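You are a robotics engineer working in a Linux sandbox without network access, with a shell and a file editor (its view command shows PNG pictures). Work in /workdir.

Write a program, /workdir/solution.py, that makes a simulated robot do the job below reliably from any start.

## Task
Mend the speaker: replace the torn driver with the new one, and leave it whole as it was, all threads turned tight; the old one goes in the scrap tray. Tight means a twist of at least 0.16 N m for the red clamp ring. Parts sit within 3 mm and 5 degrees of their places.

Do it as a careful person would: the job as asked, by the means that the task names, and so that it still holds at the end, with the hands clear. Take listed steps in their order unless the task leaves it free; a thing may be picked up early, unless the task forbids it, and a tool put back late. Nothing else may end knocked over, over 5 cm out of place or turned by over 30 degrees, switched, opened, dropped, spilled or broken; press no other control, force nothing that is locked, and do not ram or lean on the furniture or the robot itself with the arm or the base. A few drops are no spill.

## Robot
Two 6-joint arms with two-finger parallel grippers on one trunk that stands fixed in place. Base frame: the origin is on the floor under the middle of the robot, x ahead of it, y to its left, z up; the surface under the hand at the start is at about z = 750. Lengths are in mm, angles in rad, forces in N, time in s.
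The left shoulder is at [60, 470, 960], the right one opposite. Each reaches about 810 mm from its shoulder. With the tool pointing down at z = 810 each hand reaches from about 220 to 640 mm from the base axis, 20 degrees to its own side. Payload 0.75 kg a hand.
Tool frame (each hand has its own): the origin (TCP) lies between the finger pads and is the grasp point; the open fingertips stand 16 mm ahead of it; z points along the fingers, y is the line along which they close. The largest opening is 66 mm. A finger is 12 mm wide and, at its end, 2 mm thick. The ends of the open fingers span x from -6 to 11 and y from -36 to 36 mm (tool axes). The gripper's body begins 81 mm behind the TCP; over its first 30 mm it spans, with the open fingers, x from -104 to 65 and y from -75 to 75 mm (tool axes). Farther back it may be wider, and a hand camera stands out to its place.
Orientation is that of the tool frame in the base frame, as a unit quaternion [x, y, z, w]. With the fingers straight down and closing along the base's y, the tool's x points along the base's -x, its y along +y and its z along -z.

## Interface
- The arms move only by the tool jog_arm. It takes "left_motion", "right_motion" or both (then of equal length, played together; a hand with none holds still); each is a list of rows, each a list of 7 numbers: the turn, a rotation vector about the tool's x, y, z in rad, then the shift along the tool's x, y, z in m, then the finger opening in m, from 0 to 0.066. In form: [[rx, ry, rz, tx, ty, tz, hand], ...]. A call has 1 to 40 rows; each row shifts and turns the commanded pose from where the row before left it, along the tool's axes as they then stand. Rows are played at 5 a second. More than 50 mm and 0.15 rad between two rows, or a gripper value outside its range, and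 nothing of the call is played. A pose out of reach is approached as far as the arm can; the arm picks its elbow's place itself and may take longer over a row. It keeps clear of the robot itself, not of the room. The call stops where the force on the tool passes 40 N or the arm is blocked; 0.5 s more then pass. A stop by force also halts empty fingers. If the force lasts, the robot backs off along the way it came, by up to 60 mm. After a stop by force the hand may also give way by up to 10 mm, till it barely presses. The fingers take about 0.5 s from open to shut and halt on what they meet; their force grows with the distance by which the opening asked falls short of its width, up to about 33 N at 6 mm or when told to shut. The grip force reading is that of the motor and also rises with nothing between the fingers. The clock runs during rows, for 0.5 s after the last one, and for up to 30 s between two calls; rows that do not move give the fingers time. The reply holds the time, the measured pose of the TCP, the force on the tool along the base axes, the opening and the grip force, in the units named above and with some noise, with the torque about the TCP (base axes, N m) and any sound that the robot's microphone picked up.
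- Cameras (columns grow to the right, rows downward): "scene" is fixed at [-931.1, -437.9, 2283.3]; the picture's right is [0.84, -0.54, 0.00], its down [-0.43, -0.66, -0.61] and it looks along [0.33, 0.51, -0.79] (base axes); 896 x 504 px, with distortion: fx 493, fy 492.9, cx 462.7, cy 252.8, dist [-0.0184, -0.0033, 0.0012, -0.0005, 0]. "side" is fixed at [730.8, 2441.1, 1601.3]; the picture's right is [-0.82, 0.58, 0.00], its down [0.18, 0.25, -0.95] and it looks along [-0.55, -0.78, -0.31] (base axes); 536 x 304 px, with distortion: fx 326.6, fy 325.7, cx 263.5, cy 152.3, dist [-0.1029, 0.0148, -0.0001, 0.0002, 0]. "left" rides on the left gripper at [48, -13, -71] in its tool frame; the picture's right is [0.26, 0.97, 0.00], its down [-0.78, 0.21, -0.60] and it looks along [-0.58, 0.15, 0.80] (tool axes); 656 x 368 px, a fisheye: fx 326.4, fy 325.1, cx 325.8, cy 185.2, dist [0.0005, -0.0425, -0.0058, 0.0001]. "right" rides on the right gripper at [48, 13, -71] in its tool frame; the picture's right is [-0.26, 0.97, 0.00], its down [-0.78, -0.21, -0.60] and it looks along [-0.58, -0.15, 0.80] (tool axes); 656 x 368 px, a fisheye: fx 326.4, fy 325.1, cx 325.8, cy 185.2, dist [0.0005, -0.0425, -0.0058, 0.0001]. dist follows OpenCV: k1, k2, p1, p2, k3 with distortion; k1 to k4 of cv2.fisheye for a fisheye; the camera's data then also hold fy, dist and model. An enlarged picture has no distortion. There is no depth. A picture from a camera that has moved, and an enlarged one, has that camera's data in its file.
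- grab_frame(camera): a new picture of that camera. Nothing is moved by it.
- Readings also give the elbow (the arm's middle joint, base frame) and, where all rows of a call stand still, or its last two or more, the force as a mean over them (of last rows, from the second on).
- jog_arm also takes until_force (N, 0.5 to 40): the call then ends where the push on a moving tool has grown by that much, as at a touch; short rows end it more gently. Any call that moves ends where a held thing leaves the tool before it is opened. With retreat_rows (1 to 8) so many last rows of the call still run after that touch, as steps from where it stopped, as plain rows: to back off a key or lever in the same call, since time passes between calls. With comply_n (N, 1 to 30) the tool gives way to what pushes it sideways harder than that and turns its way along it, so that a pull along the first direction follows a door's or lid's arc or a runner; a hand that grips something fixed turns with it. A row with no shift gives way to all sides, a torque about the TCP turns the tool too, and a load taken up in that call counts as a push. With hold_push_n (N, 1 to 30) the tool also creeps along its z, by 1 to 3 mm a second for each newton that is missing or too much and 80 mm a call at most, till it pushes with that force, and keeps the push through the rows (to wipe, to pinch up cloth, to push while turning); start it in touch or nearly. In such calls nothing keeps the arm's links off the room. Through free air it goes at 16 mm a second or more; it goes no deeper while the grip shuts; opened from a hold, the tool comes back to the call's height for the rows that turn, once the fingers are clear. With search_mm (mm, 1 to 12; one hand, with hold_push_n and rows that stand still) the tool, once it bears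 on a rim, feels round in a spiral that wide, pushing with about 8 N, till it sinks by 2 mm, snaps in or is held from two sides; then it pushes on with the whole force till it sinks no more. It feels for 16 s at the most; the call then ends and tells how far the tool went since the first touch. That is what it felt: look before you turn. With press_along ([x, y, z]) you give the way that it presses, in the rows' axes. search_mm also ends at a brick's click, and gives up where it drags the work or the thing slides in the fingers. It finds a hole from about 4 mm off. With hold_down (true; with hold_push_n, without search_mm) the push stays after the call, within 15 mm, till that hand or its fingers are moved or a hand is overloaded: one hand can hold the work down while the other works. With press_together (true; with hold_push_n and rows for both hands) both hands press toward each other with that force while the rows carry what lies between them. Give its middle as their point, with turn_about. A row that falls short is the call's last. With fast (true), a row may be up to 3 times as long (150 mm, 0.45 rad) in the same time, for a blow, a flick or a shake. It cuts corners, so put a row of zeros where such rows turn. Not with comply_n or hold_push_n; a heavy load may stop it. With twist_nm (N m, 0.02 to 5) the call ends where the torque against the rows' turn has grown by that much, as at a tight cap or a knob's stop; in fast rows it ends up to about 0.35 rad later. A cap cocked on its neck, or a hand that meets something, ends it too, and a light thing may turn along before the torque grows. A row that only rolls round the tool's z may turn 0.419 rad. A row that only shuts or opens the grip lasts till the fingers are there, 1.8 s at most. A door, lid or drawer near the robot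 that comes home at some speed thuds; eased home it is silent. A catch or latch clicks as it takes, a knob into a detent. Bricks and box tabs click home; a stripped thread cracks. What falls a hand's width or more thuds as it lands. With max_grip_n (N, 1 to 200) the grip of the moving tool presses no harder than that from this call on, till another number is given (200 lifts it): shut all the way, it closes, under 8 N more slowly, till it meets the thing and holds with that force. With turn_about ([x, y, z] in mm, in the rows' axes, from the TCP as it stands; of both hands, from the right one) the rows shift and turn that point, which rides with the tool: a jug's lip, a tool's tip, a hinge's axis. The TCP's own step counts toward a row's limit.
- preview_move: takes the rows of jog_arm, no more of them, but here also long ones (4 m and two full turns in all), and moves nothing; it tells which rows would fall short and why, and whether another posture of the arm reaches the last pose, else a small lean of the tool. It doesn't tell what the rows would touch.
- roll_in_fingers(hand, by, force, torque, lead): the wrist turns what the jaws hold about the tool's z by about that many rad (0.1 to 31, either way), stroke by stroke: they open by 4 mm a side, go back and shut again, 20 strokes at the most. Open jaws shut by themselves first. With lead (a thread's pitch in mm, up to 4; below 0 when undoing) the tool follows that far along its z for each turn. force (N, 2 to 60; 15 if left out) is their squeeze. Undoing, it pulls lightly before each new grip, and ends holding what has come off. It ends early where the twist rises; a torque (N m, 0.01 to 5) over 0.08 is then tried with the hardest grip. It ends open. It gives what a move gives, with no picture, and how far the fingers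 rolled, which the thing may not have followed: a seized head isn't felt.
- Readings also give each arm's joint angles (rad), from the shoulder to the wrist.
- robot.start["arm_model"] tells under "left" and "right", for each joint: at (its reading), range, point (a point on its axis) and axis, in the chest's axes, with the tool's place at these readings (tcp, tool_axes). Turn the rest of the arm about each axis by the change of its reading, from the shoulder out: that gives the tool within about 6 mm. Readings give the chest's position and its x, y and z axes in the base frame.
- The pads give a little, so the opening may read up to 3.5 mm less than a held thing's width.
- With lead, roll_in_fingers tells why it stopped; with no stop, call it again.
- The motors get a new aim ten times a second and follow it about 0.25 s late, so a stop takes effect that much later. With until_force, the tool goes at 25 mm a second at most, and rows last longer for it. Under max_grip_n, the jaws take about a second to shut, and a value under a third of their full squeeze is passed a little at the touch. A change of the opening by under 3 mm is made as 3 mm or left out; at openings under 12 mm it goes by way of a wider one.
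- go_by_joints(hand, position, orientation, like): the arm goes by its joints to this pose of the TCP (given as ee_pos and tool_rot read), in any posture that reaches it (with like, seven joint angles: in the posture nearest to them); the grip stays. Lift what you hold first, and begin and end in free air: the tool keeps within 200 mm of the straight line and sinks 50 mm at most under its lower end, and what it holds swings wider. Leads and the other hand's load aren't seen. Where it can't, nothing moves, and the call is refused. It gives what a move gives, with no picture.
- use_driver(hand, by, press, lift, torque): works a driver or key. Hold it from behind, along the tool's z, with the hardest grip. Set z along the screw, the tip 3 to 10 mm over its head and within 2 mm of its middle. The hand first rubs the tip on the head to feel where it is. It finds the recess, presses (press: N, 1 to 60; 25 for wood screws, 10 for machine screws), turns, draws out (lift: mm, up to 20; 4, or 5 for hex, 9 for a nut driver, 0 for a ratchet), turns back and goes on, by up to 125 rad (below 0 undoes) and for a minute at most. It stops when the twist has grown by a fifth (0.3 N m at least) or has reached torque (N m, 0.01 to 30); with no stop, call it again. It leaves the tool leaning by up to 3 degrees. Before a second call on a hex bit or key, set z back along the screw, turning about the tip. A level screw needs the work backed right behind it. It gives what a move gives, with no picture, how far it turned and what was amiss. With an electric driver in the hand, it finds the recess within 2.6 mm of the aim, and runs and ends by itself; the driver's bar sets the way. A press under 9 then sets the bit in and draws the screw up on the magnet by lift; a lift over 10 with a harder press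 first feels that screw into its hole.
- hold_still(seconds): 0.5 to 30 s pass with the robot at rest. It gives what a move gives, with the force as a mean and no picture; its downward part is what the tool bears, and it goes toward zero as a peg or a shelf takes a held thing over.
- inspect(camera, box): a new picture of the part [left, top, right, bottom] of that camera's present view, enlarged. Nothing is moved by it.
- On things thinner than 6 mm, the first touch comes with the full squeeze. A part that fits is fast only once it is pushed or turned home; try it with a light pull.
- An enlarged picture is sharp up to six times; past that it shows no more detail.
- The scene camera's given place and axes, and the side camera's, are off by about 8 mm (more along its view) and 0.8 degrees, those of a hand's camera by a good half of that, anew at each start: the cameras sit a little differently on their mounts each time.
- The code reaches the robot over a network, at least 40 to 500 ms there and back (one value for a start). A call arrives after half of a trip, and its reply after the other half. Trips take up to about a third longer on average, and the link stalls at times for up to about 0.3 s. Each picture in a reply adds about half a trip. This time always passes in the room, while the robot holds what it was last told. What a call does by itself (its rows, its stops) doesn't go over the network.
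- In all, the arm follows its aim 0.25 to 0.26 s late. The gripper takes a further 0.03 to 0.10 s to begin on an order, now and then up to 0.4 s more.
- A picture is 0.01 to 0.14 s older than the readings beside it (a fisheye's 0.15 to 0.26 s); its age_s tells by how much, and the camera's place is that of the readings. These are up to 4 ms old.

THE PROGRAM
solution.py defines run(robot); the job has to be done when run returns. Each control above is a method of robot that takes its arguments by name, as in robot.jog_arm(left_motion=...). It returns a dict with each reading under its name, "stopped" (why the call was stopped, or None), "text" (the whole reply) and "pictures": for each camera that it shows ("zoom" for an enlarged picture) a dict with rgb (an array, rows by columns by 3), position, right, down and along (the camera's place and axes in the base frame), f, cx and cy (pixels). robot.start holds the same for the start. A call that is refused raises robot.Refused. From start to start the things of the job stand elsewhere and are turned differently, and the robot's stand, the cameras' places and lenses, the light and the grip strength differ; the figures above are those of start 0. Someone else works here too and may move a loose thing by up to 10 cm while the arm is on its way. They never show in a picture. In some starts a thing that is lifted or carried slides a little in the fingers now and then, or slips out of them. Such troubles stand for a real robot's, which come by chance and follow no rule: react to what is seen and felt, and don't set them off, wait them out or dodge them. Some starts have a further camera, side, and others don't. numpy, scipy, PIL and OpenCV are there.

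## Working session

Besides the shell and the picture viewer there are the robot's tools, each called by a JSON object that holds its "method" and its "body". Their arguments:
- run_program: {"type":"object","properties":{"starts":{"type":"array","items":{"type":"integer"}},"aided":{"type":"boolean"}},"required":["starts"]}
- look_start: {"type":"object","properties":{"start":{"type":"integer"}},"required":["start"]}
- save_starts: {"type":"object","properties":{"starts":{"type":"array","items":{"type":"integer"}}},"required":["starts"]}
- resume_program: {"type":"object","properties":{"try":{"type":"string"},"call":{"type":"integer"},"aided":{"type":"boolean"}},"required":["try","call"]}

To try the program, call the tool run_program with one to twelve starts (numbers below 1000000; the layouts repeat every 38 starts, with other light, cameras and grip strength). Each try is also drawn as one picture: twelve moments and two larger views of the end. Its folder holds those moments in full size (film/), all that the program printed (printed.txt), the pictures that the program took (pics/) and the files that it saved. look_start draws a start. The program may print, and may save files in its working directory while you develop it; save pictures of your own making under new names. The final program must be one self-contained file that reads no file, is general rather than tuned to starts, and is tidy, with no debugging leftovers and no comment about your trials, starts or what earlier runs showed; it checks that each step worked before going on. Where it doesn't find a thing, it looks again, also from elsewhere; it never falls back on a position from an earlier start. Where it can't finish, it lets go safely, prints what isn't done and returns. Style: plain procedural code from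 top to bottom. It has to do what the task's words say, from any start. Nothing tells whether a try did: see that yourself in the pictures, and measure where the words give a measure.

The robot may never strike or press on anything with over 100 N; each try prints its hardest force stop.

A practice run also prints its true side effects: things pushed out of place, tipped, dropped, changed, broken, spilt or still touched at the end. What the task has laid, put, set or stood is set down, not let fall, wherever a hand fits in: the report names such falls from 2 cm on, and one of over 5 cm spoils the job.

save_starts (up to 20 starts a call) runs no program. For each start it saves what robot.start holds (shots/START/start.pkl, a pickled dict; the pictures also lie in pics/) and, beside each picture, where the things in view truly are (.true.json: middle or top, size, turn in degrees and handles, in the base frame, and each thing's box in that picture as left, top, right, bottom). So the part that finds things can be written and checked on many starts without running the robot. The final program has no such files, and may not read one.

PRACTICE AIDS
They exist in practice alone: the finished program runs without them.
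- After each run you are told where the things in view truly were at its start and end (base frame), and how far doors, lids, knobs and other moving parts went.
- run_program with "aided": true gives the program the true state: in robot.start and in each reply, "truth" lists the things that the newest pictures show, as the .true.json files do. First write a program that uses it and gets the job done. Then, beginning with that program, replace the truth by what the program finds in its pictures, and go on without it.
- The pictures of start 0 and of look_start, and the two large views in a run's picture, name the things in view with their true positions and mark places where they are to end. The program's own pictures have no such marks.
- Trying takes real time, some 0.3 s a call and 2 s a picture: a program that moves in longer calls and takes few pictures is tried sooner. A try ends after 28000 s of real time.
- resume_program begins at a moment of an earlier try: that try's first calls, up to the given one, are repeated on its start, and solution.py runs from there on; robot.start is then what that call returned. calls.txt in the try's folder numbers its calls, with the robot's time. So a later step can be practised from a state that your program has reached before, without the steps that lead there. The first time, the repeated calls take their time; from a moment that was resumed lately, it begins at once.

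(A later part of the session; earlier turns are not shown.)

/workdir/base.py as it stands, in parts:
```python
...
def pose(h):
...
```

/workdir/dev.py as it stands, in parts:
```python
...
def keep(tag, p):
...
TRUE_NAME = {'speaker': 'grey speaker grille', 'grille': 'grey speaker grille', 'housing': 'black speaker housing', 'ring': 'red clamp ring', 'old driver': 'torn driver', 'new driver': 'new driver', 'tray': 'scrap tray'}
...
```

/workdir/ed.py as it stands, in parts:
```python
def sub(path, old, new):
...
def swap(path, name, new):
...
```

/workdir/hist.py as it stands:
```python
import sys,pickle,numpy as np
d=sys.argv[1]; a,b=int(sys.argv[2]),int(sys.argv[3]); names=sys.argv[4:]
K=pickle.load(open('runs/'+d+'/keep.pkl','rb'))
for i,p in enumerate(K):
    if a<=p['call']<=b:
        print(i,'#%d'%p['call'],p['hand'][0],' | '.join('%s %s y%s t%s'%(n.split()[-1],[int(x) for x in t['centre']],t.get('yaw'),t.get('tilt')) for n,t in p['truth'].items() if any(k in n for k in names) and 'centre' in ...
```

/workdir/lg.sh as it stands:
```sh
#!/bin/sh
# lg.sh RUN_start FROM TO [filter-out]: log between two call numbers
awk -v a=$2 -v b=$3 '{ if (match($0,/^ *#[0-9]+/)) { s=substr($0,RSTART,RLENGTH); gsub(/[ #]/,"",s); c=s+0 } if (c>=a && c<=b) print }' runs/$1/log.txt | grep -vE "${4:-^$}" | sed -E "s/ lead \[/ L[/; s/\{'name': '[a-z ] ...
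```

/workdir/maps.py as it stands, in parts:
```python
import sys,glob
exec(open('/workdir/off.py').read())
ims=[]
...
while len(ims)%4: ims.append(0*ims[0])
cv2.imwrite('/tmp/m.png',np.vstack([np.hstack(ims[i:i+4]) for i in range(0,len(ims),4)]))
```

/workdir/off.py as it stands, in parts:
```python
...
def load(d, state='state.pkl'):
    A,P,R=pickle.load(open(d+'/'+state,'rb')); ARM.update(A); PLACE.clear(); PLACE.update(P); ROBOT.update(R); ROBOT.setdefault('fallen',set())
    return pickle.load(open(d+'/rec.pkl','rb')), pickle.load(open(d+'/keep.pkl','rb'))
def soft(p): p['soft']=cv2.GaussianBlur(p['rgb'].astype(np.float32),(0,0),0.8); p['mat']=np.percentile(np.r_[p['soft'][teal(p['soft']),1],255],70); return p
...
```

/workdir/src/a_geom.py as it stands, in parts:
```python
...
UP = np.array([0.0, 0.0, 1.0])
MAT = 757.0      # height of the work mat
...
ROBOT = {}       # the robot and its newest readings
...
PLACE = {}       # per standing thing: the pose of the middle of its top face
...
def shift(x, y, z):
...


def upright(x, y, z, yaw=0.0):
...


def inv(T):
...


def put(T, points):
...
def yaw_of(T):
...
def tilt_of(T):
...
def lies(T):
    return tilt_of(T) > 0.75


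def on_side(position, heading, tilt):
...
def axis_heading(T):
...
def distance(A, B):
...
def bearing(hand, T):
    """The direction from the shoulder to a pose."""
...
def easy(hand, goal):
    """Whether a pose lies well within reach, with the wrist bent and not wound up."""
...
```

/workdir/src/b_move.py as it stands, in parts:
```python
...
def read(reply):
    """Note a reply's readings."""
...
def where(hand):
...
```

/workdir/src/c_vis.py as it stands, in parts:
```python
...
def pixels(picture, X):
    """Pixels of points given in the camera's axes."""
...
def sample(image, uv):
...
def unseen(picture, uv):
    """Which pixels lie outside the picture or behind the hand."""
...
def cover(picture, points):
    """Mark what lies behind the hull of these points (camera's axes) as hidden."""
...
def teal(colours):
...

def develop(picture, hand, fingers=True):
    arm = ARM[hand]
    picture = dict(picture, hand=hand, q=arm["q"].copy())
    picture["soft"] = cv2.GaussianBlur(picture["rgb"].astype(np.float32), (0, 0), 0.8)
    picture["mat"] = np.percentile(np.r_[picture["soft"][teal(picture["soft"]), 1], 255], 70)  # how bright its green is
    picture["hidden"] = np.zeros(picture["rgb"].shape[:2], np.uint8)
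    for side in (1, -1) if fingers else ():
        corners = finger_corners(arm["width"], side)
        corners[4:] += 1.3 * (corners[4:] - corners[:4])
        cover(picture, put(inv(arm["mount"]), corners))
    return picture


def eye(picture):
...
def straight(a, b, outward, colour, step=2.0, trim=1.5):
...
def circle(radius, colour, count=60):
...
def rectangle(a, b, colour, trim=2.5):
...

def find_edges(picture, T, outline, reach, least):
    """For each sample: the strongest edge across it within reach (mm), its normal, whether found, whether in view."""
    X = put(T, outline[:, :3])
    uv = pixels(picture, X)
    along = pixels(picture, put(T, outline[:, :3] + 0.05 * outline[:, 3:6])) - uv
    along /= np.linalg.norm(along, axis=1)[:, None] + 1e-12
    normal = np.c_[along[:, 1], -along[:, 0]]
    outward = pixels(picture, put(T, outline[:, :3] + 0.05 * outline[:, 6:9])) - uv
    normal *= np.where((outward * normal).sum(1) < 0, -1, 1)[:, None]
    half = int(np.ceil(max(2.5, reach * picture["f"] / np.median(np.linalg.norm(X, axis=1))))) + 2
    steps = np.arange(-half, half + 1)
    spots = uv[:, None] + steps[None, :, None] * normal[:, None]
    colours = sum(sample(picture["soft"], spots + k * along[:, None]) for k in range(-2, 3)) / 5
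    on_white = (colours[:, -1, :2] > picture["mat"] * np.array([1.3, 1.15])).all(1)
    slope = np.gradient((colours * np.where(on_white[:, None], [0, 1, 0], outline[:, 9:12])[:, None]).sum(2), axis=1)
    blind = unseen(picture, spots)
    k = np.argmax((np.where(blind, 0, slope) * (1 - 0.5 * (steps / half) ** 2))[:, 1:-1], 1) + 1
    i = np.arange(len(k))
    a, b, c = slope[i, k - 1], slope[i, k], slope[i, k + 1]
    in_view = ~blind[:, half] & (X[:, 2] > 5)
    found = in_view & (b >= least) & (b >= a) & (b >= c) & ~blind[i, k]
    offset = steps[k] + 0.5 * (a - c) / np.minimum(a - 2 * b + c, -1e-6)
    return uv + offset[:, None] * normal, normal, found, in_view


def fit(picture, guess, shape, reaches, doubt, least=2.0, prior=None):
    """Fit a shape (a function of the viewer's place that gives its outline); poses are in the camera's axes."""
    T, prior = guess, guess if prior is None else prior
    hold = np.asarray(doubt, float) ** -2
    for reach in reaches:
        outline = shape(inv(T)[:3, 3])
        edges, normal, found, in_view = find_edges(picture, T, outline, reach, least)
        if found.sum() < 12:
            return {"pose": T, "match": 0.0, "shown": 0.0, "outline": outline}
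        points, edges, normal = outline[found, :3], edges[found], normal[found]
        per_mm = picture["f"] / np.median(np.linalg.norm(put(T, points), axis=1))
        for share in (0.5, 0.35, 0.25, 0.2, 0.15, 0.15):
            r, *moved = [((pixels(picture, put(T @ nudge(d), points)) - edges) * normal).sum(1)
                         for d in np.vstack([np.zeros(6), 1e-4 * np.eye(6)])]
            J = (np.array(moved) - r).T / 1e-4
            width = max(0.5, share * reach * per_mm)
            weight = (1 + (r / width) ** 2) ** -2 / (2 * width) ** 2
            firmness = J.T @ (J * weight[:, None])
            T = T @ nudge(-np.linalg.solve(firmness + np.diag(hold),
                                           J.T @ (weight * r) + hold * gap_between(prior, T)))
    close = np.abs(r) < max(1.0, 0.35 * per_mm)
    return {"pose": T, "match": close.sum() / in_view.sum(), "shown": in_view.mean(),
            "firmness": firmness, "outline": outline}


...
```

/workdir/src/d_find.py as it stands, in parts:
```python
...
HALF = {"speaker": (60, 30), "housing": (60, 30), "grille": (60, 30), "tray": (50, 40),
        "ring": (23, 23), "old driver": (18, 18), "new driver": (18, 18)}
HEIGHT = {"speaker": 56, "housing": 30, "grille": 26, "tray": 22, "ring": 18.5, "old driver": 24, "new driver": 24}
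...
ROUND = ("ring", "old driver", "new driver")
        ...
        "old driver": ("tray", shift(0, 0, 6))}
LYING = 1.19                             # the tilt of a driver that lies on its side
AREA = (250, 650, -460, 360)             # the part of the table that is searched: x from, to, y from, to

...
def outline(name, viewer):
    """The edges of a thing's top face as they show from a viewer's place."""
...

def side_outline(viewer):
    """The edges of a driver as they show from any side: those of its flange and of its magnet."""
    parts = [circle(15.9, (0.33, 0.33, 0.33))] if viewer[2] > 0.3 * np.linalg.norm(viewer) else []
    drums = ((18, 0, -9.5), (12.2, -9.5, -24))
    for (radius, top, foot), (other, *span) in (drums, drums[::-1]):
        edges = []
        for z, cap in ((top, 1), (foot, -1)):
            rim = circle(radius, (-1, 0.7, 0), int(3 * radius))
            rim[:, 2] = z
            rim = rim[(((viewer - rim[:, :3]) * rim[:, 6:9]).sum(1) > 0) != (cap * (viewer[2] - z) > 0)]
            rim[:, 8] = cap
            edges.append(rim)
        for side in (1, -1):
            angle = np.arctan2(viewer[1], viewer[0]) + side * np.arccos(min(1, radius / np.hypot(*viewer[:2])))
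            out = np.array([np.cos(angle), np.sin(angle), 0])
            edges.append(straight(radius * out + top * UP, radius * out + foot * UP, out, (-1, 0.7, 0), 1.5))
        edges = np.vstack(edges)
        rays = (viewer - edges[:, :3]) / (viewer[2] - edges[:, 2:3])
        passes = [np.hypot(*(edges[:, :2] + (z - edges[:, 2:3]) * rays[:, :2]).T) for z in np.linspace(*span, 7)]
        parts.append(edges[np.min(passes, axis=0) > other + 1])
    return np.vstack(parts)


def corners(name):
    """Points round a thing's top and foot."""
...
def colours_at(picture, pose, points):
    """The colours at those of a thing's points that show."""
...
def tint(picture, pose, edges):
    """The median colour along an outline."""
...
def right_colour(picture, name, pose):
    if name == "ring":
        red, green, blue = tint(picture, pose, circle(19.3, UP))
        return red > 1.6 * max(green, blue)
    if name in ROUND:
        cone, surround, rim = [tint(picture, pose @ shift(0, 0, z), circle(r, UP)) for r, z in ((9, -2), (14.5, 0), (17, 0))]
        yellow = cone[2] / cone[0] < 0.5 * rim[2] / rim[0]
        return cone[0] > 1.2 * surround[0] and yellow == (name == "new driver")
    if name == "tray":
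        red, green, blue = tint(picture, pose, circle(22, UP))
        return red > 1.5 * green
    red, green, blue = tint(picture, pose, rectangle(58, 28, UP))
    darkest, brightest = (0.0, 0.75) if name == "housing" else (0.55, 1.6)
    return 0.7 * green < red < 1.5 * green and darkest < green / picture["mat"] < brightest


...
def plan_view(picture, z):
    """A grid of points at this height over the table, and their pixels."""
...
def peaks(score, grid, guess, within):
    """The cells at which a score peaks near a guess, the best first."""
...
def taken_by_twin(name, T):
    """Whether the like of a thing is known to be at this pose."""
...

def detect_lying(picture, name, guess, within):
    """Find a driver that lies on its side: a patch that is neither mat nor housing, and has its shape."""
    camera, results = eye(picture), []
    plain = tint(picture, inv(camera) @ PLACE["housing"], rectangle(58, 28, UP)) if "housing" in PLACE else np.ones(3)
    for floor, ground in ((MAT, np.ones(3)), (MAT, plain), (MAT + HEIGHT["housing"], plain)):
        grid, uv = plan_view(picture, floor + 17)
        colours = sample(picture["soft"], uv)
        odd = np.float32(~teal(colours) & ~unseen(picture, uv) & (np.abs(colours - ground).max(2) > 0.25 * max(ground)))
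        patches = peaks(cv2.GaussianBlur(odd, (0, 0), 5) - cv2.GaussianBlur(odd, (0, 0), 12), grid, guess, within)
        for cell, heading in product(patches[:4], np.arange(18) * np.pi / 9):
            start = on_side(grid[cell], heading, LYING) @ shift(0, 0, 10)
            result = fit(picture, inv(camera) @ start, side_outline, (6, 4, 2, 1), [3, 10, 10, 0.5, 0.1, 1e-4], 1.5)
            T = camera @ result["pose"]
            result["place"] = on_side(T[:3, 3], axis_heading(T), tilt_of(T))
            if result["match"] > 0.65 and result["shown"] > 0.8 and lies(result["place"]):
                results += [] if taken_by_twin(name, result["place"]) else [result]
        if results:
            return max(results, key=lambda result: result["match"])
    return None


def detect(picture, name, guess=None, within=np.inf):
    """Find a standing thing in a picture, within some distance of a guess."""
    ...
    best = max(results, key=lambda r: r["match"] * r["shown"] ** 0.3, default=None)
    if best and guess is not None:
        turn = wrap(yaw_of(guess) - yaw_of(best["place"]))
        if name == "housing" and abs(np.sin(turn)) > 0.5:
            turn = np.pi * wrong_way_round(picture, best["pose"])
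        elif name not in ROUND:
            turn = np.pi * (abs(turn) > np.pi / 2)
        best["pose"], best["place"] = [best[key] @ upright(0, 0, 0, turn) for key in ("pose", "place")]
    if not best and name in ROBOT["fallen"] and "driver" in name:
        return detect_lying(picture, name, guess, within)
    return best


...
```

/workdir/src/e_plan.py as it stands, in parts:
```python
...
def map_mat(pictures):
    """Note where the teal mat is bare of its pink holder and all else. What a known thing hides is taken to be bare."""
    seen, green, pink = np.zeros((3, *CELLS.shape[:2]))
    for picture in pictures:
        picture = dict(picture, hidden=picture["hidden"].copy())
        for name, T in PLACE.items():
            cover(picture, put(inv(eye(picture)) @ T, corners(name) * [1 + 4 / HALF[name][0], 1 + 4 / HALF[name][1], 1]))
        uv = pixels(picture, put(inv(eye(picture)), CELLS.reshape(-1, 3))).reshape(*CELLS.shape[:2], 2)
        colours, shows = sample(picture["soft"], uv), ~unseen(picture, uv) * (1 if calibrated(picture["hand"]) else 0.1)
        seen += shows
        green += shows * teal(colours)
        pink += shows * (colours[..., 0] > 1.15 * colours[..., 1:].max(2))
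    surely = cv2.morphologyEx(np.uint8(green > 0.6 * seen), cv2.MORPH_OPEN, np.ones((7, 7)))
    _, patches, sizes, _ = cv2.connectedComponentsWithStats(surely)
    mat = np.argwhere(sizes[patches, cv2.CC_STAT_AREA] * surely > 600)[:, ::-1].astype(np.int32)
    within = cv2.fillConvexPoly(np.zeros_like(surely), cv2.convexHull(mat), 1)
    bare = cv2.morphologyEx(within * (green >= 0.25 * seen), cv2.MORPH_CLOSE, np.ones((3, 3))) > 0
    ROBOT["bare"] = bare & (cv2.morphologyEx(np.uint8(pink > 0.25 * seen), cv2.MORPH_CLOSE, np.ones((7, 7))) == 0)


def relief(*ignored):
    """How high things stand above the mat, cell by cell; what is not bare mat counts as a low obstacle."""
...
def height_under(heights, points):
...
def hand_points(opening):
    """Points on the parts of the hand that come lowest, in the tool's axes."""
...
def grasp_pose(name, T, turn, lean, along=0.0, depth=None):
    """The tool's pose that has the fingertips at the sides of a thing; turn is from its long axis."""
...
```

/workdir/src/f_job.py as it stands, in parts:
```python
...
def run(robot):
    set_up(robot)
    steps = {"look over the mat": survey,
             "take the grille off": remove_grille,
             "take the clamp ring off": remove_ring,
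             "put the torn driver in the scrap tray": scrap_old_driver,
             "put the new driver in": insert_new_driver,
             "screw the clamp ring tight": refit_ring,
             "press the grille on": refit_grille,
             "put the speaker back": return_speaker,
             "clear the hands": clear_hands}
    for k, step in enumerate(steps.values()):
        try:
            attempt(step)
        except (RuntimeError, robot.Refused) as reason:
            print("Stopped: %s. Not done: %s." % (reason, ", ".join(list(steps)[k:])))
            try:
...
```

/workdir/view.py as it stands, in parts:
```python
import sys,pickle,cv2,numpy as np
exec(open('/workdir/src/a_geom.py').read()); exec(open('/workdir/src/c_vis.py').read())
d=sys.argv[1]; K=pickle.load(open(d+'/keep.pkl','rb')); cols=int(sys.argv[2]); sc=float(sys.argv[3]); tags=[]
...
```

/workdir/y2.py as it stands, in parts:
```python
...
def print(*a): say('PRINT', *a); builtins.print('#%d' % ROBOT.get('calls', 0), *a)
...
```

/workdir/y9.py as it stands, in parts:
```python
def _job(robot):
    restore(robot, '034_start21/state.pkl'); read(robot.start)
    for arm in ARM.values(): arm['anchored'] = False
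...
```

```bash
cd /workdir && cat > crop.py <<'E'
import sys
exec(open('/workdir/off.py').read())
# crop.py RUN name idx...   (crops round the true place)
ims=[]
for spec in sys.argv[1:]:
    d,name,idx=spec.split(':'); K=pickle.load(open('runs/'+d+'/keep.pkl','rb'))
    for i in map(int,idx.split(',')):
        p=K[i]; t=[v for k,v in p['truth'].items() if name in k][0]
        X=put(inv(p['eye']),[t['centre']]); u=pixels(p,X)[0]; r=50*p['f']/np.linalg.norm(X)
        M=np.array([[150/r,0,150-150/r*u[0]],[0,150/r,150-150/r*u[1]]]); im=cv2.warpAffine(p['rgb'][:,:,::-1].copy(),M,(300,300),flags=cv2.INTER_CUBIC)
        cv2.putText(im,'%s %d t%s'%(d[4:],i,t.get('tilt')),(3,14),0,.45,(0,255,255),1); ims.append(im)
while len(ims)%4: ims.append(0*ims[0])
cv2.imwrite('/tmp/m.png',np.vstack([np.hstack(ims[i:i+4]) for i in range(0,len(ims),4)]))
E
timeout 100 python3 crop.py 036_start30:torn:51,55,57,61 036_start34:new:65,73,77,78; python3 hist.py 036_start31 312 338 housing ring grille| cut -c1-140;  W=150 ./lg.sh 036_start31 305 336 'jog_arm None|settled|moved [lr]|None $|anchor|see '
```

```text
79 #315 l housing [366, 55, 777] y-91.0 t0 | grille [465, 64, 770] y-91.0 t0 | ring [486, 185, 766] y-102.0 t0
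80 #323 l housing [366, 55, 777] y-91.0 t0 | grille [465, 64, 770] y-91.0 t0 | ring [459, 162, 766] y-111.0 t0
81 #325 l housing [366, 55, 777] y-91.0 t0 | grille [465, 64, 770] y-91.0 t0 | ring [459, 162, 766] y-111.0 t0
82 #329 r housing [366, 55, 777] y-91.0 t0 | grille [465, 64, 770] y-91.0 t0 | ring [459, 162, 766] y-111.0 t0
83 #332 l housing [366, 55, 777] y-91.0 t0 | grille [465, 64, 770] y-91.0 t0 | ring [459, 162, 766] y-111.0 t0
84 #334 l housing [366, 55, 777] y-91.0 t0 | grille [465, 64, 770] y-91.0 t0 | ring [459, 162, 766] y-111.0 t0
85 #336 l housing [366, 55, 777] y-91.0 t0 | grille [465, 64, 770] y-91.0 t0 | ring [459, 162, 766] y-111.0 t0
#305 t638 >> reach_for left ring (-2.59,0.00,0)
#305 t638 >>> find left ring -0.59
 detect ring pic 77 0.96 1.00 [477.5 188.0 777.8 y115] moved [0.49 0.85 0.99]
 detect ring pic 78 0.92 1.00 [477.4 187.9 777.7 y115] moved [-0.05 0.14 -0.08]
#314 grip 0 l [478.2 187.8 782.2] L[-3 -2 -4 1 -3 -1] F [-2.1, 0.9, 6.9] T [-0.12, -0.11, 0.03] w 44.5 27.9
 see_held True [ 0.5 -0.31 4.67] tilt 0.6 [477.6 187.8 777.5 y115] 'centre': [486.0, 185.0, 766.0], 'yaw': -102.0, 'tilt': 0, 'foot_top_z': [757.0, 77
#315 t654 >> fit_in left 15.50 4.80
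#315 t654 >>> carry left [358.6 79.1 810.5 y96]
 #317 jog_arm stopped in row 7 (left hand): the held thing left the tool; the commanded pose is now the measured one ['stopped in row 7 (left hand): t
PRINT Once more: the ring slipped out of the fingers
#317 t659 > clear_hands
#321 t668 >> take_stock ring
#321 t668 >>> look_for ring
 detect ring pic 80 0.97 1.00 [450.4 165.2 777.6 y109] moved [ 8.69 -13.22 2.11]
#323 t673 >>> look_for housing
 detect housing pic 81 0.94 1.00 [358.6 57.0 789.0 y-90] moved [ 0.11 0.09 -0.05]
#325 t677 > refit_ring
#325 t677 >> next_leg ring [358.7 79.0 810.5 y-90] (0.00)
#325 t677 >> look_for tray
 detect tray pic 82 1.00 0.86 [413.8 -212.1 780.8 y-89] moved [ 0.26 -0.09 -0.04]
#329 t687 >> look_for housing
 detect housing pic 83 0.94 1.00 [358.6 57.1 788.5 y-91] moved [-0.04 0.05 -0.47]
#332 t696 >> look_for grille
 detect grille pic 84 1.00 0.98 [458.3 66.9 783.6 y-91] moved [-0.02 1.41 1.63]
#334 t699 >> look_for ring
 detect ring pic 85 0.93 1.00 [450.6 165.0 777.7 y109] moved [-0.17 -0.09 0.1 ]
PRINT Once more: no hand can bring the ring to its place
#336 t702 > clear_hands
```

View /tmp/m.png

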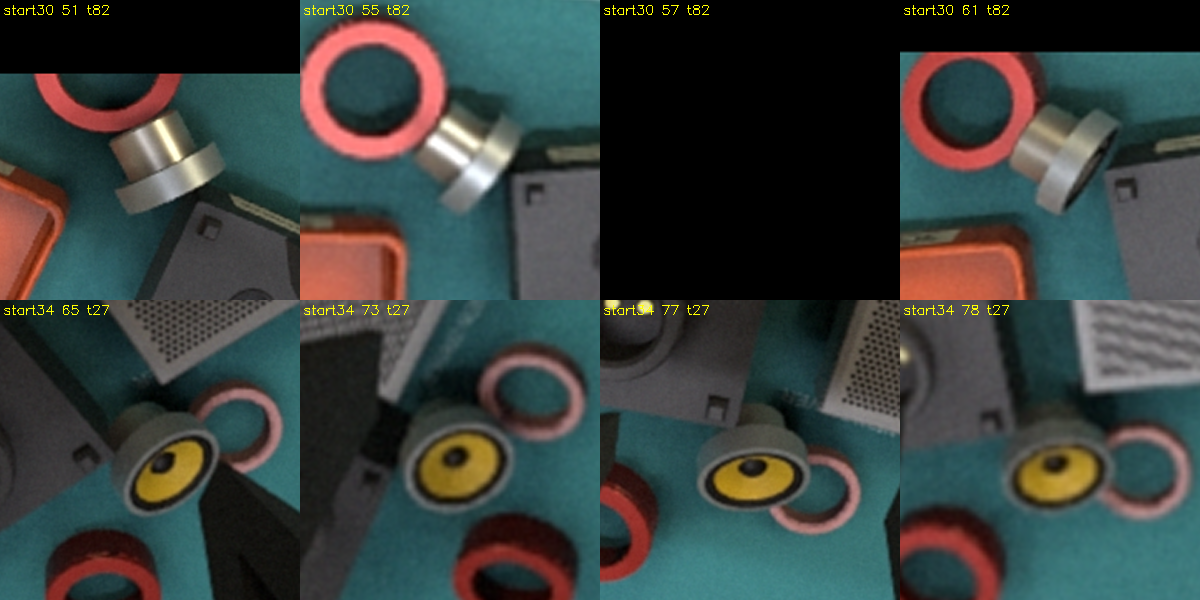

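```bash
cd /workdir && cat > rel.py <<'E'
def show_relief(names=(), sc=3, pts=None):
    h=relief(*names); im=cv2.applyColorMap(np.uint8(np.clip(h*5,0,255)),cv2.COLORMAP_VIRIDIS)[::-1,::-1]
    im=cv2.resize(im,None,fx=sc,fy=sc,interpolation=cv2.INTER_NEAREST)
    px=lambda x,y:(int((AREA[3]-y-2)/4*sc),int((AREA[1]-x-2)/4*sc))
    for n,T in PLACE.items():
        cv2.polylines(im,[cv2.convexHull(np.int32([px(*p[:2]) for p in put(T,corners(n))]))],True,(255,255,255),1); cv2.putText(im,n[:3],px(*T[:2,3]),0,.35,(0,0,255),1)
    for p in pts if pts is not None else []: cv2.circle(im,px(*p[:2]),1,(0,0,255),-1)
    return im
E
timeout 200 python3 - <<'E'
exec(open('/workdir/off.py').read()); exec(open('/workdir/rel.py').read())
ims=[]
for d,n in (('036_start31','ring'),('036_start34','new driver'),('036_start30','old driver'),('034_start21','new driver')):
    load('runs/'+d); ims.append(show_relief((n,)))
cv2.imwrite('/tmp/m.png',np.vstack([np.hstack(ims[:2]),np.hstack(ims[2:])]))
load('runs/036_start31'); h=relief('ring'); T=PLACE['ring']
for ex in np.arange(-1.6,1.7,0.2):
    G=grasp_pose('ring',T,bearing('left',T)-yaw_of(T)+ex,0); P=put(G,hand_points(60)); print('%.1f'%ex,easy('left',G),(P[:,2]-MAT-height_under(h,P)).min().round(1),end='; ')
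E
```

```text
-1.6 True -0.1; -1.4 True -0.1; -1.2 True -0.1; -1.0 True -0.1; -0.8 True -0.1; -0.6 True -0.1; -0.4 True -0.1; -0.2 True -0.1; -0.0 True -6.3; 0.2 True -16.5; 0.4 True -16.5; 0.6 True -16.5; 0.8 True -16.5; 1.0 True -16.5; 1.2 True -16.5; 1.4 True -16.5; 1.6 True -6.3; 
```

View /tmp/m.png

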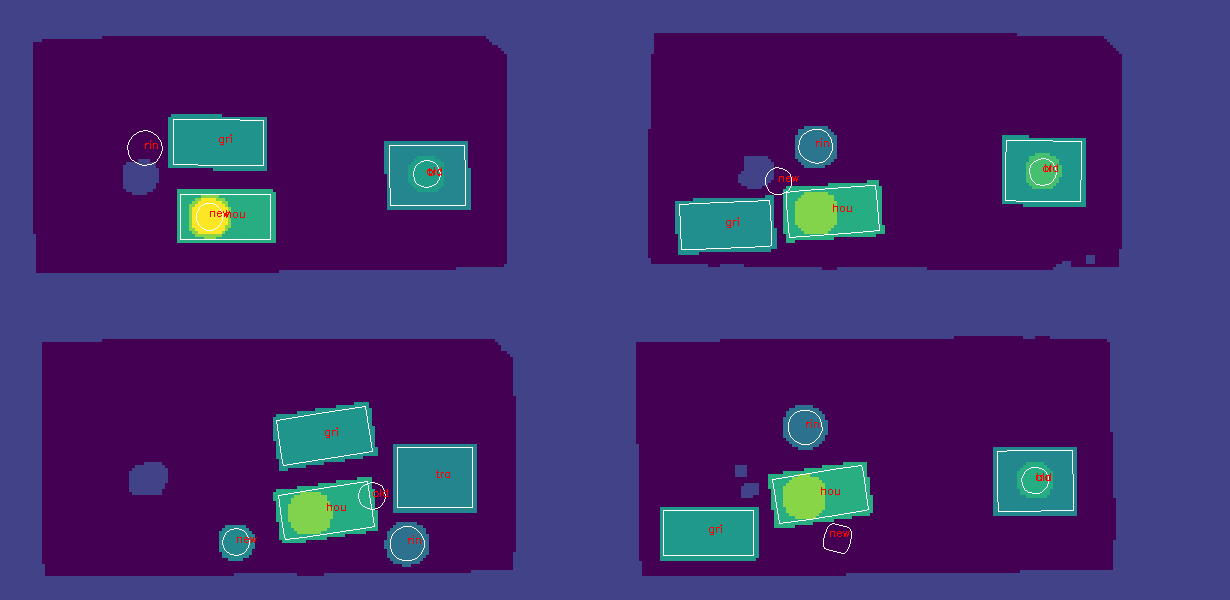

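```bash
cd /workdir && cat > fallset.py <<'E'
import glob,pickle
out=[]
for f in sorted(glob.glob('runs/0[23]*/keep.pkl')):
    d=f[:-9]
    try: K=pickle.load(open(f,'rb'))
    except Exception: continue
    seen={}
    for i,p in enumerate(K):
        for n,t in p.get('truth',{}).items():
            if n in('new driver','torn driver','red clamp ring') and (t.get('tilt') or 0)>=8 and t['centre'][2]<830 and p['width']>50:
                seen.setdefault((n,tuple(int(x) for x in t['centre']),t['tilt']),[]).append(i)
    for k,v in seen.items(): print(d[5:],k,len(v),v[0],v[-1])
E
timeout 500 python3 fallset.py
```

```text
031_start10 ('torn driver', (373, -48, 802), 24) 10 51 60
031_start7 ('new driver', (352, 15, 772), 67) 19 64 82
032_start7 ('new driver', (352, 15, 772), 67) 24 0 23
033_start7 ('new driver', (352, 15, 772), 67) 4 0 3
033_start7 ('new driver', (381, 50, 772), 67) 24 9 32
033_start7 ('new driver', (395, 33, 772), 67) 4 38 41
034_start21 ('new driver', (331, 58, 772), 67) 11 73 83
035_start21 ('new driver', (331, 58, 772), 67) 7 0 6
036_start30 ('torn driver', (341, -160, 774), 82) 19 51 69
036_start34 ('new driver', (404, 137, 773), 27) 57 65 121
```

```bash
cd /workdir && python3 - <<'E'
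from ed import *
swap('d_find.py','side_outline','''def side_outline(name, viewer):
    """The edges of a round part as they show from any side: a driver's flange and magnet, or the ring's wall."""
    colour = (-1, 1, 0) if name == "ring" else (-1, 0.7, 0)
    drums = ((22.9, 0, -18.5),) if name == "ring" else ((18, 0, -9.5), (12.2, -9.5, -24))
    parts = [outline(name, viewer)[60:]] if viewer[2] > 0.3 * np.linalg.norm(viewer) else []
    for radius, top, foot in drums:
        edges = []
        for z, cap in ((top, 1), (foot, -1)):
            rim = circle(radius, colour, int(3 * radius))
            rim[:, 2] = z
            rim = rim[(((viewer - rim[:, :3]) * rim[:, 6:9]).sum(1) > 0) != (cap * (viewer[2] - z) > 0)]
            rim[:, 8] = cap * ((viewer - rim[:, :3]) * rim[:, 6:9]).sum(1).clip(0, 1e9) / np.linalg.norm(viewer)
            edges.append(rim)
        for side in (1, -1):
            angle = np.arctan2(viewer[1], viewer[0]) + side * np.arccos(min(1, radius / np.hypot(*viewer[:2])))
            out = np.array([np.cos(angle), np.sin(angle), 0])
            edges.append(straight(radius * out + top * UP, radius * out + foot * UP, out, colour, 1.5))
        edges = np.vstack(edges)
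        for other, *span in drums:
            rays = (viewer - edges[:, :3]) / (viewer[2] - edges[:, 2:3])
            passes = [np.hypot(*(edges[:, :2] + (z - edges[:, 2:3]) * rays[:, :2]).T) for z in np.linspace(*span, 7)]
            edges = edges[(np.min(passes, axis=0) > other + 1) | (other == radius)]
        parts.append(edges)
    return np.vstack(parts)
'''.replace("            rim[:, 8] = cap * ((viewer - rim[:, :3]) * rim[:, 6:9]).sum(1).clip(0, 1e9) / np.linalg.norm(viewer)\n","            rim[:, 8] = cap\n"))
swap('d_find.py','detect_lying','''def odd_patches(picture, name, guess, within):
    """Places at which something shows that is neither the mat nor another known thing."""
    camera, rest, places = eye(picture), dict(picture, hidden=picture["hidden"].copy()), []
    for other in set(PLACE) - {name, "housing"}:
        cover(rest, put(inv(camera) @ PLACE[other], corners(other)))
    plain = tint(picture, inv(camera) @ PLACE["housing"], rectangle(58, 28, UP)) if "housing" in PLACE else np.ones(3)
    for view, floor, ground in ((rest, 0, np.ones(3)), (rest, 0, plain), (picture, 0, plain), (picture, 30, plain)):
        grid, uv = plan_view(picture, MAT + floor + 15)
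        colours = sample(picture["soft"], uv)
        odd = ~teal(colours) & ~unseen(view, uv) & (np.abs(colours - ground).max(2) > 0.25 * max(ground))
        odd = np.float32(odd & ((colours[..., 0] > 1.6 * colours[..., 1:].max(2)) == (name == "ring")))
        for cell in peaks(cv2.GaussianBlur(odd, (0, 0), 5) - cv2.GaussianBlur(odd, (0, 0), 12) + 0.05, grid, guess, within)[:3]:
            places += [grid[cell]] if all(np.linalg.norm(grid[cell] - place) > 6 for place in places) else []
    return places


def detect_fallen(picture, name, guess, within):
    """Find a round part however it has come to lie."""
    def fitted(start, reaches):
        result = fit(picture, inv(camera) @ start, lambda viewer: side_outline(name, viewer), reaches,
                     [8, 8, 8, 0.4, 0.4, 1e-4], 1.5)
        T = camera @ result["pose"]
        result["place"] = on_side(T[:3, 3], axis_heading(T), tilt_of(T))
        result["merit"] = (result["match"] - 0.5) * result["shown"] * len(result["outline"]) ** 0.3
        return result

    def best(results, count):
        return sorted(results, key=lambda result: -result["merit"])[:count]

    def believed(result):
        lowest = put(result["place"], corners(name))[:, 2].min()
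        return (result["match"] > 0.65 and result["shown"] > 0.7 and -12 < lowest - MAT < 45
                and not taken_by_twin(name, result["place"]))

    camera = eye(picture)
    results = [] if guess is None else [fitted(guess, (3, 2, 1))]
    if not any(believed(result) and result["match"] > 0.85 for result in results):
        stances = [(np.pi * k / 6, tilt) for k in range(12) for tilt in (0.45, 1.25)] + [(0, np.pi)]
        rough = [fitted(on_side(place, *stance) @ shift(0, 0, 10), (7, 4))
                 for place, stance in product(odd_patches(picture, name, guess, within), stances)]
        results += [fitted(result["place"], (4, 2, 1)) for result in best(rough, 15)]
    return (best(filter(believed, results), 1) or [None])[0]
''')
sub('d_find.py','''    if not best and name in ROBOT["fallen"] and "driver" in name:
        return detect_lying(picture, name, guess, within)
''','''    if name in ROBOT["fallen"] and name in ROUND and not (best and best["match"] > 0.85 and not lies(best["place"])):
        return detect_fallen(picture, name, guess, within) or best
''')
sub('d_find.py','''LYING = 1.19                             # the tilt of a driver that lies on its side
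''','')
sub('a_geom.py','''    return tilt_of(T) > 0.75''','''    """Whether a thing lies on its side or leans."""
    return tilt_of(T) > 0.17''')
E
cat > falltest.py <<'E'
exec(open('/workdir/off.py').read())
import time
SETS=[('031_start10','old driver',51,60),('031_start7','new driver',64,82),('033_start7','new driver',9,16),('033_start7','new driver',38,41),('034_start21','new driver',73,76),('036_start30','old driver',51,69),('036_start34','new driver',65,85)]
sel=[int(x) for x in sys.argv[1:]] or range(len(SETS))
for d,n,a,b in [SETS[k] for k in sel]:
    R,K=load('runs/'+d); out=[]; t0=time.time(); cnt=0
    for i in range(a,b+1):
        p=soft(K[i]); t=p['truth'][TRUE_NAME[n]]; c=np.array(t['centre'])
        for m,tn in TRUE_NAME.items():
            if m in ('housing','grille','ring','tray') and tn in p['truth']:
                q=p['truth'][tn]; off=(PLACE['tray'][:2,3]-p['truth']['scrap tray']['centre'][:2]); PLACE[m]=upright(*(q['centre'][:2]+off),MAT+HEIGHT[m],np.radians(q['yaw']))
        PLACE.pop('speaker',None)
        X=put(inv(eye(p)),[c]); 
        if X[0,2]<20 or unseen(p,pixels(p,X)[None])[0,0]: continue
        ROBOT['fallen']={n}; g=upright(c[0]+30,c[1]-20,781); PLACE[n]=g; cnt+=1
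        r=detect(p,n,g,130 if i==a else np.inf)
        out.append('%d(%d):'%(i,np.linalg.norm(X))+('-' if r is None else '%.2f e%.0f t%.0f h%.0f'%(r['match'],np.linalg.norm(put(r['place'],[0,0,-12])-c),np.degrees(tilt_of(r['place'])),np.degrees(axis_heading(r['place'])))))
    print(d,t['tilt'],'%.1fs'%((time.time()-t0)/max(cnt,1)),' | '.join(out),flush=True)
E
(timeout 550 python3 falltest.py 0 1 2 3 > /tmp/a.txt 2>&1 &  timeout 550 python3 falltest.py 4 5 6 > /tmp/b.txt 2>&1; wait); cat /tmp/a.txt /tmp/b.txt
```

```text
031_start10 24 3.6s 51(160):0.72 e2 t23 h51 | 53(384):0.88 e13 t62 h120 | 54(179):- | 55(196):- | 57(178):- | 59(384):1.00 e236 t8 h-13 | 60(122):-
031_start7 67 3.5s 64(172):0.98 e2 t65 h161 | 65(410):0.72 e3 t62 h158 | 66(377):0.74 e6 t63 h158 | 69(385):0.70 e8 t71 h158 | 71(280):0.93 e3 t64 h159 | 73(370):0.66 e6 t65 h157 | 74(281):0.82 e6 t65 h162 | 76(383):- | 77(271):- | 80(283):0.83 e4 t66 h161
033_start7 67 3.5s 9(180):0.77 e2 t70 h16 | 10(268):- | 11(181):0.81 e2 t70 h16 | 12(151):- | 13(177):- | 15(179):0.75 e3 t71 h15 | 16(151):-
033_start7 67 2.7s 38(185):0.97 e2 t66 h94 | 39(260):- | 40(181):0.87 e3 t67 h94 | 41(146):-
034_start21 67 3.1s 73(169):0.99 e3 t65 h77 | 74(203):1.00 e3 t65 h77 | 75(172):0.94 e3 t66 h77 | 76(173):-
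036_start30 82 4.4s 51(167):- | 52(514):0.67 e9 t80 h59 | 53(484):0.65 e7 t80 h61 | 54(478):- | 55(365):0.68 e9 t77 h59 | 56(339):0.68 e192 t6 h90 | 58(374):0.65 e213 t16 h-117 | 61(269):0.66 e114 t166 h-161 | 62(306):- | 63(285):- | 64(391):-
036_start34 27 2.9s 65(191):0.86 e2 t26 h31 | 66(393):- | 67(354):0.79 e8 t25 h31 | 68(324):- | 70(468):0.67 e127 t95 h-4 | 71(454):- | 72(288):0.82 e5 t26 h32 | 73(325):0.81 e6 t27 h32 | 74(184):0.89 e1 t26 h32 | 75(224):0.85 e3 t27 h30 | 76(223):0.86 e4 t26 h31 | 77(180):0.86 e1 t26 h30 | 78(390):- | 79(130):0.87 e1 t27 h30 | 80(223):0.84 e4 t26 h31 | 81(265):0.68 e7 t26 h31 | 82(164):0.92 e2 t27 h31 | 83(182):0.89 e1 t26 h32 | 84(394):- | 85(184):0.89 e2 t26 h32
```

```bash
cd /workdir && cat > fallview.py <<'E'
exec(open('/workdir/off.py').read())
ims=[]
for d,n,i,h,tl in [('031_start10','old driver',51,51,24),('031_start10','old driver',55,51,24),('033_start7','new driver',9,16,67),('033_start7','new driver',12,16,67),('033_start7','new driver',13,16,67),('033_start7','new driver',41,94,67),('036_start30','old driver',51,60,82),('036_start30','old driver',63,60,82)]:
    R,K=load('runs/'+d); p=soft(K[i]); c=np.array(p['truth'][TRUE_NAME[n]]['centre'])
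    T=on_side(c,np.radians(h),np.radians(tl))@shift(0,0,12)
    r=fit(p,inv(eye(p))@T,lambda v:side_outline(n,v),(7,4,2,1),[8,8,8,.4,.4,1e-4],1.5)
    if 'firmness' not in r: ims.append(np.zeros((300,300,3),np.uint8)); continue
    e,nm,f,iv=find_edges(p,r['pose'],r['outline'],1,1.5); uv=pixels(p,put(r['pose'],r['outline'][:,:3]))
    X=put(inv(eye(p)),[c]); u=pixels(p,X)[0]; s=150/(30*p['f']/np.linalg.norm(X))
    M=np.array([[s,0,150-s*u[0]],[0,s,150-s*u[1]]]); im=cv2.warpAffine(p['rgb'][:,:,::-1].copy(),M,(300,300),flags=cv2.INTER_CUBIC)
    for a,b,ff,v in zip(uv,e,f,iv):
        q=M@[*a,1]; cv2.circle(im,(int(q[0]),int(q[1])),1,(255,0,0) if not v else (0,0,255) if not ff else (0,255,0) if np.linalg.norm(a-b)<1 else (0,255,255),-1)
    cv2.putText(im,'%s %d m%.2f s%.2f t%.0f'%(d[4:],i,r['match'],r['shown'],np.degrees(tilt_of(eye(p)@r['pose']))),(3,14),0,.45,(0,255,255),1); ims.append(im)
cv2.imwrite('/tmp/m.png',np.vstack([np.hstack(ims[i:i+4]) for i in range(0,len(ims),4)]))
E
timeout 200 python3 fallview.py
```

```text
(no output)
```

View /tmp/m.png

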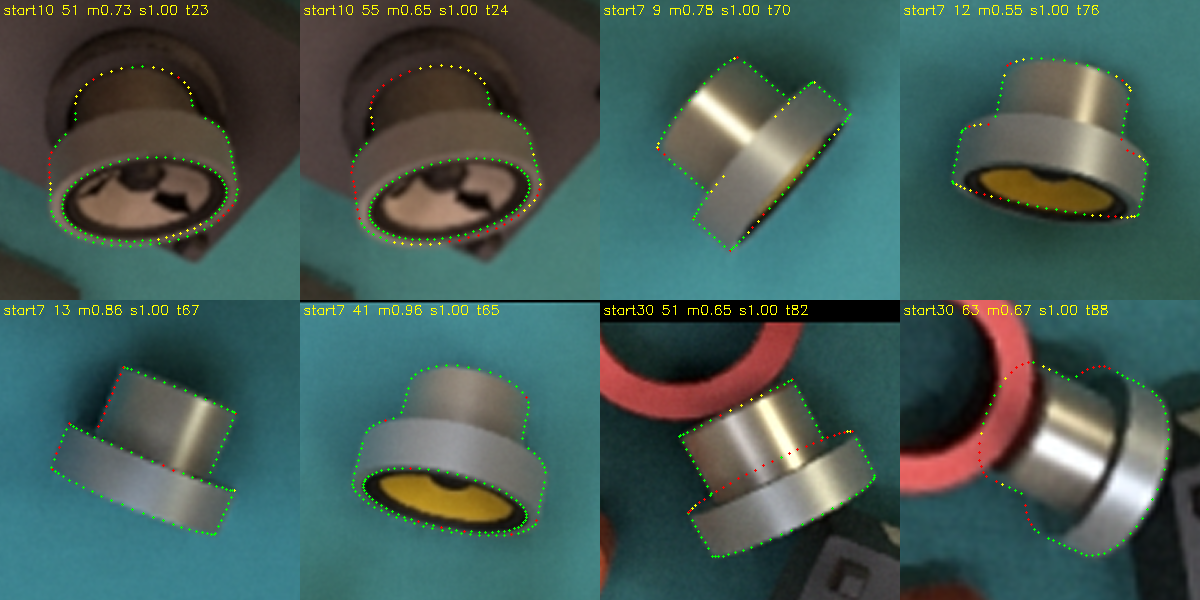

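```bash
cd /workdir && python3 - <<'E'
from ed import *
sub('c_vis.py','''def find_edges(picture, T, outline, reach, least):
    """For each sample: the strongest edge across it within reach (mm), its normal, whether found, whether in view."""
    X = put(T, outline[:, :3])
    uv = pixels(picture, X)
    along = pixels(picture, put(T, outline[:, :3] + 0.05 * outline[:, 3:6])) - uv
    along /= np.linalg.norm(along, axis=1)[:, None] + 1e-12
    normal = np.c_[along[:, 1], -along[:, 0]]
    outward = pixels(picture, put(T, outline[:, :3] + 0.05 * outline[:, 6:9])) - uv
    normal *= np.where((outward * normal).sum(1) < 0, -1, 1)[:, None]
''','''def project(picture, T, outline):
    """For each sample: its pixel, and the picture's directions along the edge and outward."""
    uv = pixels(picture, put(T, outline[:, :3]))
    along = pixels(picture, put(T, outline[:, :3] + 0.05 * outline[:, 3:6])) - uv
    along /= np.linalg.norm(along, axis=1)[:, None] + 1e-12
    normal = np.c_[along[:, 1], -along[:, 0]]
    outward = pixels(picture, put(T, outline[:, :3] + 0.05 * outline[:, 6:9])) - uv
    return uv, along, normal * np.where((outward * normal).sum(1) < 0, -1, 1)[:, None]


def find_edges(picture, T, outline, reach, least):
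    """For each sample: the strongest edge across it within reach (mm), its normal, whether found, whether in view."""
    X = put(T, outline[:, :3])
    uv, along, normal = project(picture, T, outline)
''')
sub('d_find.py','''        for other, *span in drums:
            rays = (viewer - edges[:, :3]) / (viewer[2] - edges[:, 2:3])
            passes = [np.hypot(*(edges[:, :2] + (z - edges[:, 2:3]) * rays[:, :2]).T) for z in np.linspace(*span, 7)]
            edges = edges[(np.min(passes, axis=0) > other + 1) | (other == radius)]
        parts.append(edges)
''','''        steps = np.linspace(-40, 40, 41)[:, None, None] / np.linalg.norm(viewer)
        x, y, z = (edges[:, :3] + steps * (viewer - edges[:, :3])).T
        overlaps = [(np.hypot(x, y) < other + 1) & (z < high + 1) & (z > low - 1) for other, high, low in drums if other != radius]
        parts.append(edges[~overlaps[0].any(1)] if overlaps else edges)
''')
sub('d_find.py','if viewer[2] > 0.3 * np.linalg.norm(viewer) else []','if viewer[2] > 0.22 * np.linalg.norm(viewer) else []')
swap('d_find.py','detect_fallen','''def stances(picture, name, place):
    """For each way that a round part may lie near a place: how well its outline suits the picture, and its pose."""
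    view = inv(eye(picture))
    places = place + np.mgrid[-12:13:1.5, -12:13:1.5, 0:1].reshape(3, -1).T
    slides = (pixels(picture, put(view, places)) - pixels(picture, put(view, place)))[:, None]
    across = 1.8 * picture["f"] / np.linalg.norm(put(view, place))
    for heading, tilt in [*product(np.arange(20) * np.pi / 10, (0.3, 0.6, 0.9, 1.17, 1.5)), (0, np.pi)]:
        T = view @ on_side(place, heading, tilt) @ shift(0, 0, 10)
        edges = side_outline(name, inv(T)[:3, 3])[::2]
        uv, _, normal = project(picture, T, edges)
        inside, outside = [sample(picture["soft"], uv + slides + side * across * normal) for side in (-1, 1)]
        scores = np.tanh(((outside - inside) * edges[:, 9:]).sum(2) / (0.12 * picture["mat"])).mean(1)
        yield scores.max(), on_side(places[scores.argmax()], heading, tilt) @ shift(0, 0, 10)


def detect_fallen(picture, name, guess, within):
    """Find a round part however it has come to lie."""
    def tried(start):
        result = fit(picture, inv(camera) @ start, lambda viewer: side_outline(name, viewer), (3.5, 2, 1.3, 1),
                     [8, 8, 8, 0.3, 0.3, 1e-4], 1.5)
        T = camera @ result["pose"]
        result["place"] = on_side(T[:3, 3], axis_heading(T), tilt_of(T))
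        body = colours_at(picture, result["pose"], corners(name) * ([0.85, 0.85, 0.8] if name == "ring" else [0.6, 0.6, 0.7]))
        foreign = teal(body) | (reddish(body) != (name == "ring"))
        sure = result["match"] > (0.6 if guess is not None and distance(guess, T) < 10 else 0.7) and result["shown"] > 0.7
        rests = -12 < put(T, corners(name))[:, 2].min() - MAT < 45
        return [result] if sure and rests and foreign.sum() < 0.3 * len(body) and not taken_by_twin(name, T) else []

    camera = eye(picture)
    results = [] if guess is None else tried(guess)
    if not results or results[0]["match"] < 0.85:
        starts = [start for place in odd_patches(picture, name, guess, within) for start in stances(picture, name, place)]
        results += [result for _, start in sorted(starts, key=lambda start: -start[0])[:25] for result in tried(start)]
    return max(results, key=lambda r: (r["match"] - 0.5) * r["shown"] * len(r["outline"]) ** 0.3, default=None)
''')
sub('d_find.py','''        odd = np.float32(odd & ((colours[..., 0] > 1.6 * colours[..., 1:].max(2)) == (name == "ring")))
''','''        odd = np.float32(odd & (reddish(colours) == (name == "ring")))
''')
sub('d_find.py','''        red, green, blue = tint(picture, pose, circle(19.3, UP))
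        return red > 1.6 * max(green, blue)
''','''        return reddish(tint(picture, pose, circle(19.3, UP)))
''')
sub('c_vis.py','def develop(','''def reddish(colours, ratio=1.6):
    return colours[..., 0] > ratio * colours[..., 1:].max(-1)


def develop(''')
sub('e_plan.py','''(colours[..., 0] > 1.15 * colours[..., 1:].max(2))''','''reddish(colours, 1.15)''')
E
(timeout 550 python3 falltest.py 0 1 2 3 > /tmp/a.txt 2>&1 &  timeout 550 python3 falltest.py 4 5 6 > /tmp/b.txt 2>&1; wait); cat /tmp/a.txt /tmp/b.txt
```

```text
031_start10 24 4.8s 51(160):0.72 e2 t23 h51 | 53(384):0.92 e13 t58 h126 | 54(179):- | 55(196):- | 57(178):- | 59(384):1.00 e237 t15 h-148 | 60(122):-
031_start7 67 4.1s 64(172):0.98 e2 t65 h161 | 65(410):0.72 e3 t63 h157 | 66(377):0.75 e5 t63 h159 | 69(385):- | 71(280):0.95 e3 t64 h159 | 73(370):- | 74(281):0.82 e5 t65 h162 | 76(383):- | 77(271):- | 80(283):0.86 e5 t66 h161
033_start7 67 4.2s 9(180):0.82 e3 t70 h16 | 10(268):- | 11(181):0.80 e2 t71 h16 | 12(151):0.94 e2 t65 h17 | 13(177):0.81 e2 t64 h17 | 15(179):0.79 e3 t71 h15 | 16(151):0.89 e2 t65 h17
033_start7 67 3.1s 38(185):0.98 e2 t66 h94 | 39(260):- | 40(181):- | 41(146):0.97 e1 t65 h94
034_start21 67 3.1s 73(169):0.98 e3 t65 h77 | 74(203):0.99 e3 t65 h77 | 75(172):0.95 e3 t66 h77 | 76(173):-
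036_start30 82 4.3s 51(167):0.77 e3 t82 h58 | 52(514):- | 53(484):- | 54(478):- | 55(365):- | 56(339):0.72 e213 t166 h-100 | 58(374):- | 61(269):- | 62(306):- | 63(285):0.71 e12 t63 h59 | 64(391):-
036_start34 27 4.0s 65(191):0.82 e2 t26 h31 | 66(393):- | 67(354):0.80 e3 t26 h36 | 68(324):- | 70(468):- | 71(454):- | 72(288):0.80 e4 t26 h32 | 73(325):0.84 e3 t29 h35 | 74(184):0.91 e1 t26 h32 | 75(224):0.85 e3 t27 h30 | 76(223):0.86 e3 t26 h31 | 77(180):0.86 e1 t26 h30 | 78(390):- | 79(130):0.85 e1 t27 h30 | 80(223):0.83 e4 t27 h31 | 81(265):- | 82(164):0.92 e2 t27 h31 | 83(182):0.90 e2 t26 h32 | 84(394):- | 85(184):0.89 e2 t26 h32
```

```bash
cd /workdir && cat > falldbg.py <<'E'
exec(open('/workdir/off.py').read())
for d,n,i in [('033_start7','new driver',40),('031_start10','old driver',55),('031_start10','old driver',60),('034_start21','new driver',76),('036_start30','old driver',61),('036_start30','old driver',55)]:
    R,K=load('runs/'+d); p=soft(K[i]); c=np.array(p['truth'][TRUE_NAME[n]]['centre'])
    for m,tn in TRUE_NAME.items():
        if m in ('housing','grille','ring','tray') and tn in p['truth']:
            q=p['truth'][tn]; off=(PLACE['tray'][:2,3]-p['truth']['scrap tray']['centre'][:2]); PLACE[m]=upright(*(q['centre'][:2]+off),MAT+HEIGHT[m],np.radians(q['yaw']))
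    PLACE.pop('speaker',None); g=upright(c[0]+30,c[1]-20,781); PLACE[n]=g
    P=odd_patches(p,n,g,np.inf); print(d,i,'patch dists',[int(np.linalg.norm(x-c)) for x in P])
    st=sorted([s for x in P for s in stances(p,n,x)],key=lambda s:-s[0])[:25]; out=[]
    for sc,T in st:
        r=fit(p,inv(eye(p))@T,lambda v:side_outline(n,v),(3.5,2,1.3,1),[8,8,8,.3,.3,1e-4],1.5); T=eye(p)@r['pose']
        body=colours_at(p,r['pose'],corners(n)*[.6,.6,.7])
        out.append((r['match'],'%.2f m%.2f e%.0f t%.0f teal%.2f low%.0f'%(sc,r['match'],np.linalg.norm(put(T,[0,0,-12])-c),np.degrees(tilt_of(T)),teal(body).mean() if len(body) else -1,put(T,corners(n))[:,2].min()-MAT)))
    print('   ',[o[1] for o in sorted(out)[::-1][:3]])
E
timeout 300 python3 falldbg.py; timeout 100 python3 crop.py 033_start7:new:40 034_start21:new:76 031_start10:torn:60,54
```

```text
033_start7 40 patch dists [1, 493, 157, 495, 138, 125, 123, 415]
    ['0.67 m0.91 e2 t65 teal0.53 low-7', '0.55 m0.82 e4 t67 teal0.44 low-10', '0.87 m0.76 e2 t68 teal0.53 low-7']
031_start10 55 patch dists [309, 314, 281, 77, 72, 274, 97]
    ['0.51 m0.45 e76 t57 teal0.00 low-2', '0.50 m0.44 e74 t87 teal0.00 low28', '0.48 m0.34 e81 t69 teal0.09 low28']
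031_start10 60 patch dists [84, 366, 376, 110, 151, 429, 100, 288]
    ['0.69 m0.41 e106 t65 teal0.00 low23', '0.72 m0.39 e105 t66 teal0.00 low25', '0.62 m0.35 e115 t79 teal0.00 low-8']
034_start21 76 patch dists [82, 310, 287, 98, 238, 234, 97]
    ['0.48 m0.45 e282 t32 teal0.28 low-9', '0.47 m0.34 e240 t89 teal0.00 low28', '0.51 m0.33 e97 t14 teal0.00 low-3']
036_start30 61 patch dists [460, 337, 185, 6, 116, 210, 194, 30, 417]
    ['0.77 m0.85 e206 t1 teal0.06 low-0', '0.74 m0.85 e206 t1 teal0.09 low-0', '0.87 m0.84 e206 t1 teal0.06 low0']
036_start30 55 patch dists [135, 8, 70, 116, 469, 212, 192, 104, 29]
    ['0.79 m0.76 e205 t92 teal0.06 low-3', '0.80 m0.75 e205 t92 teal0.06 low-3', '0.82 m0.68 e218 t73 teal0.22 low-4']
```

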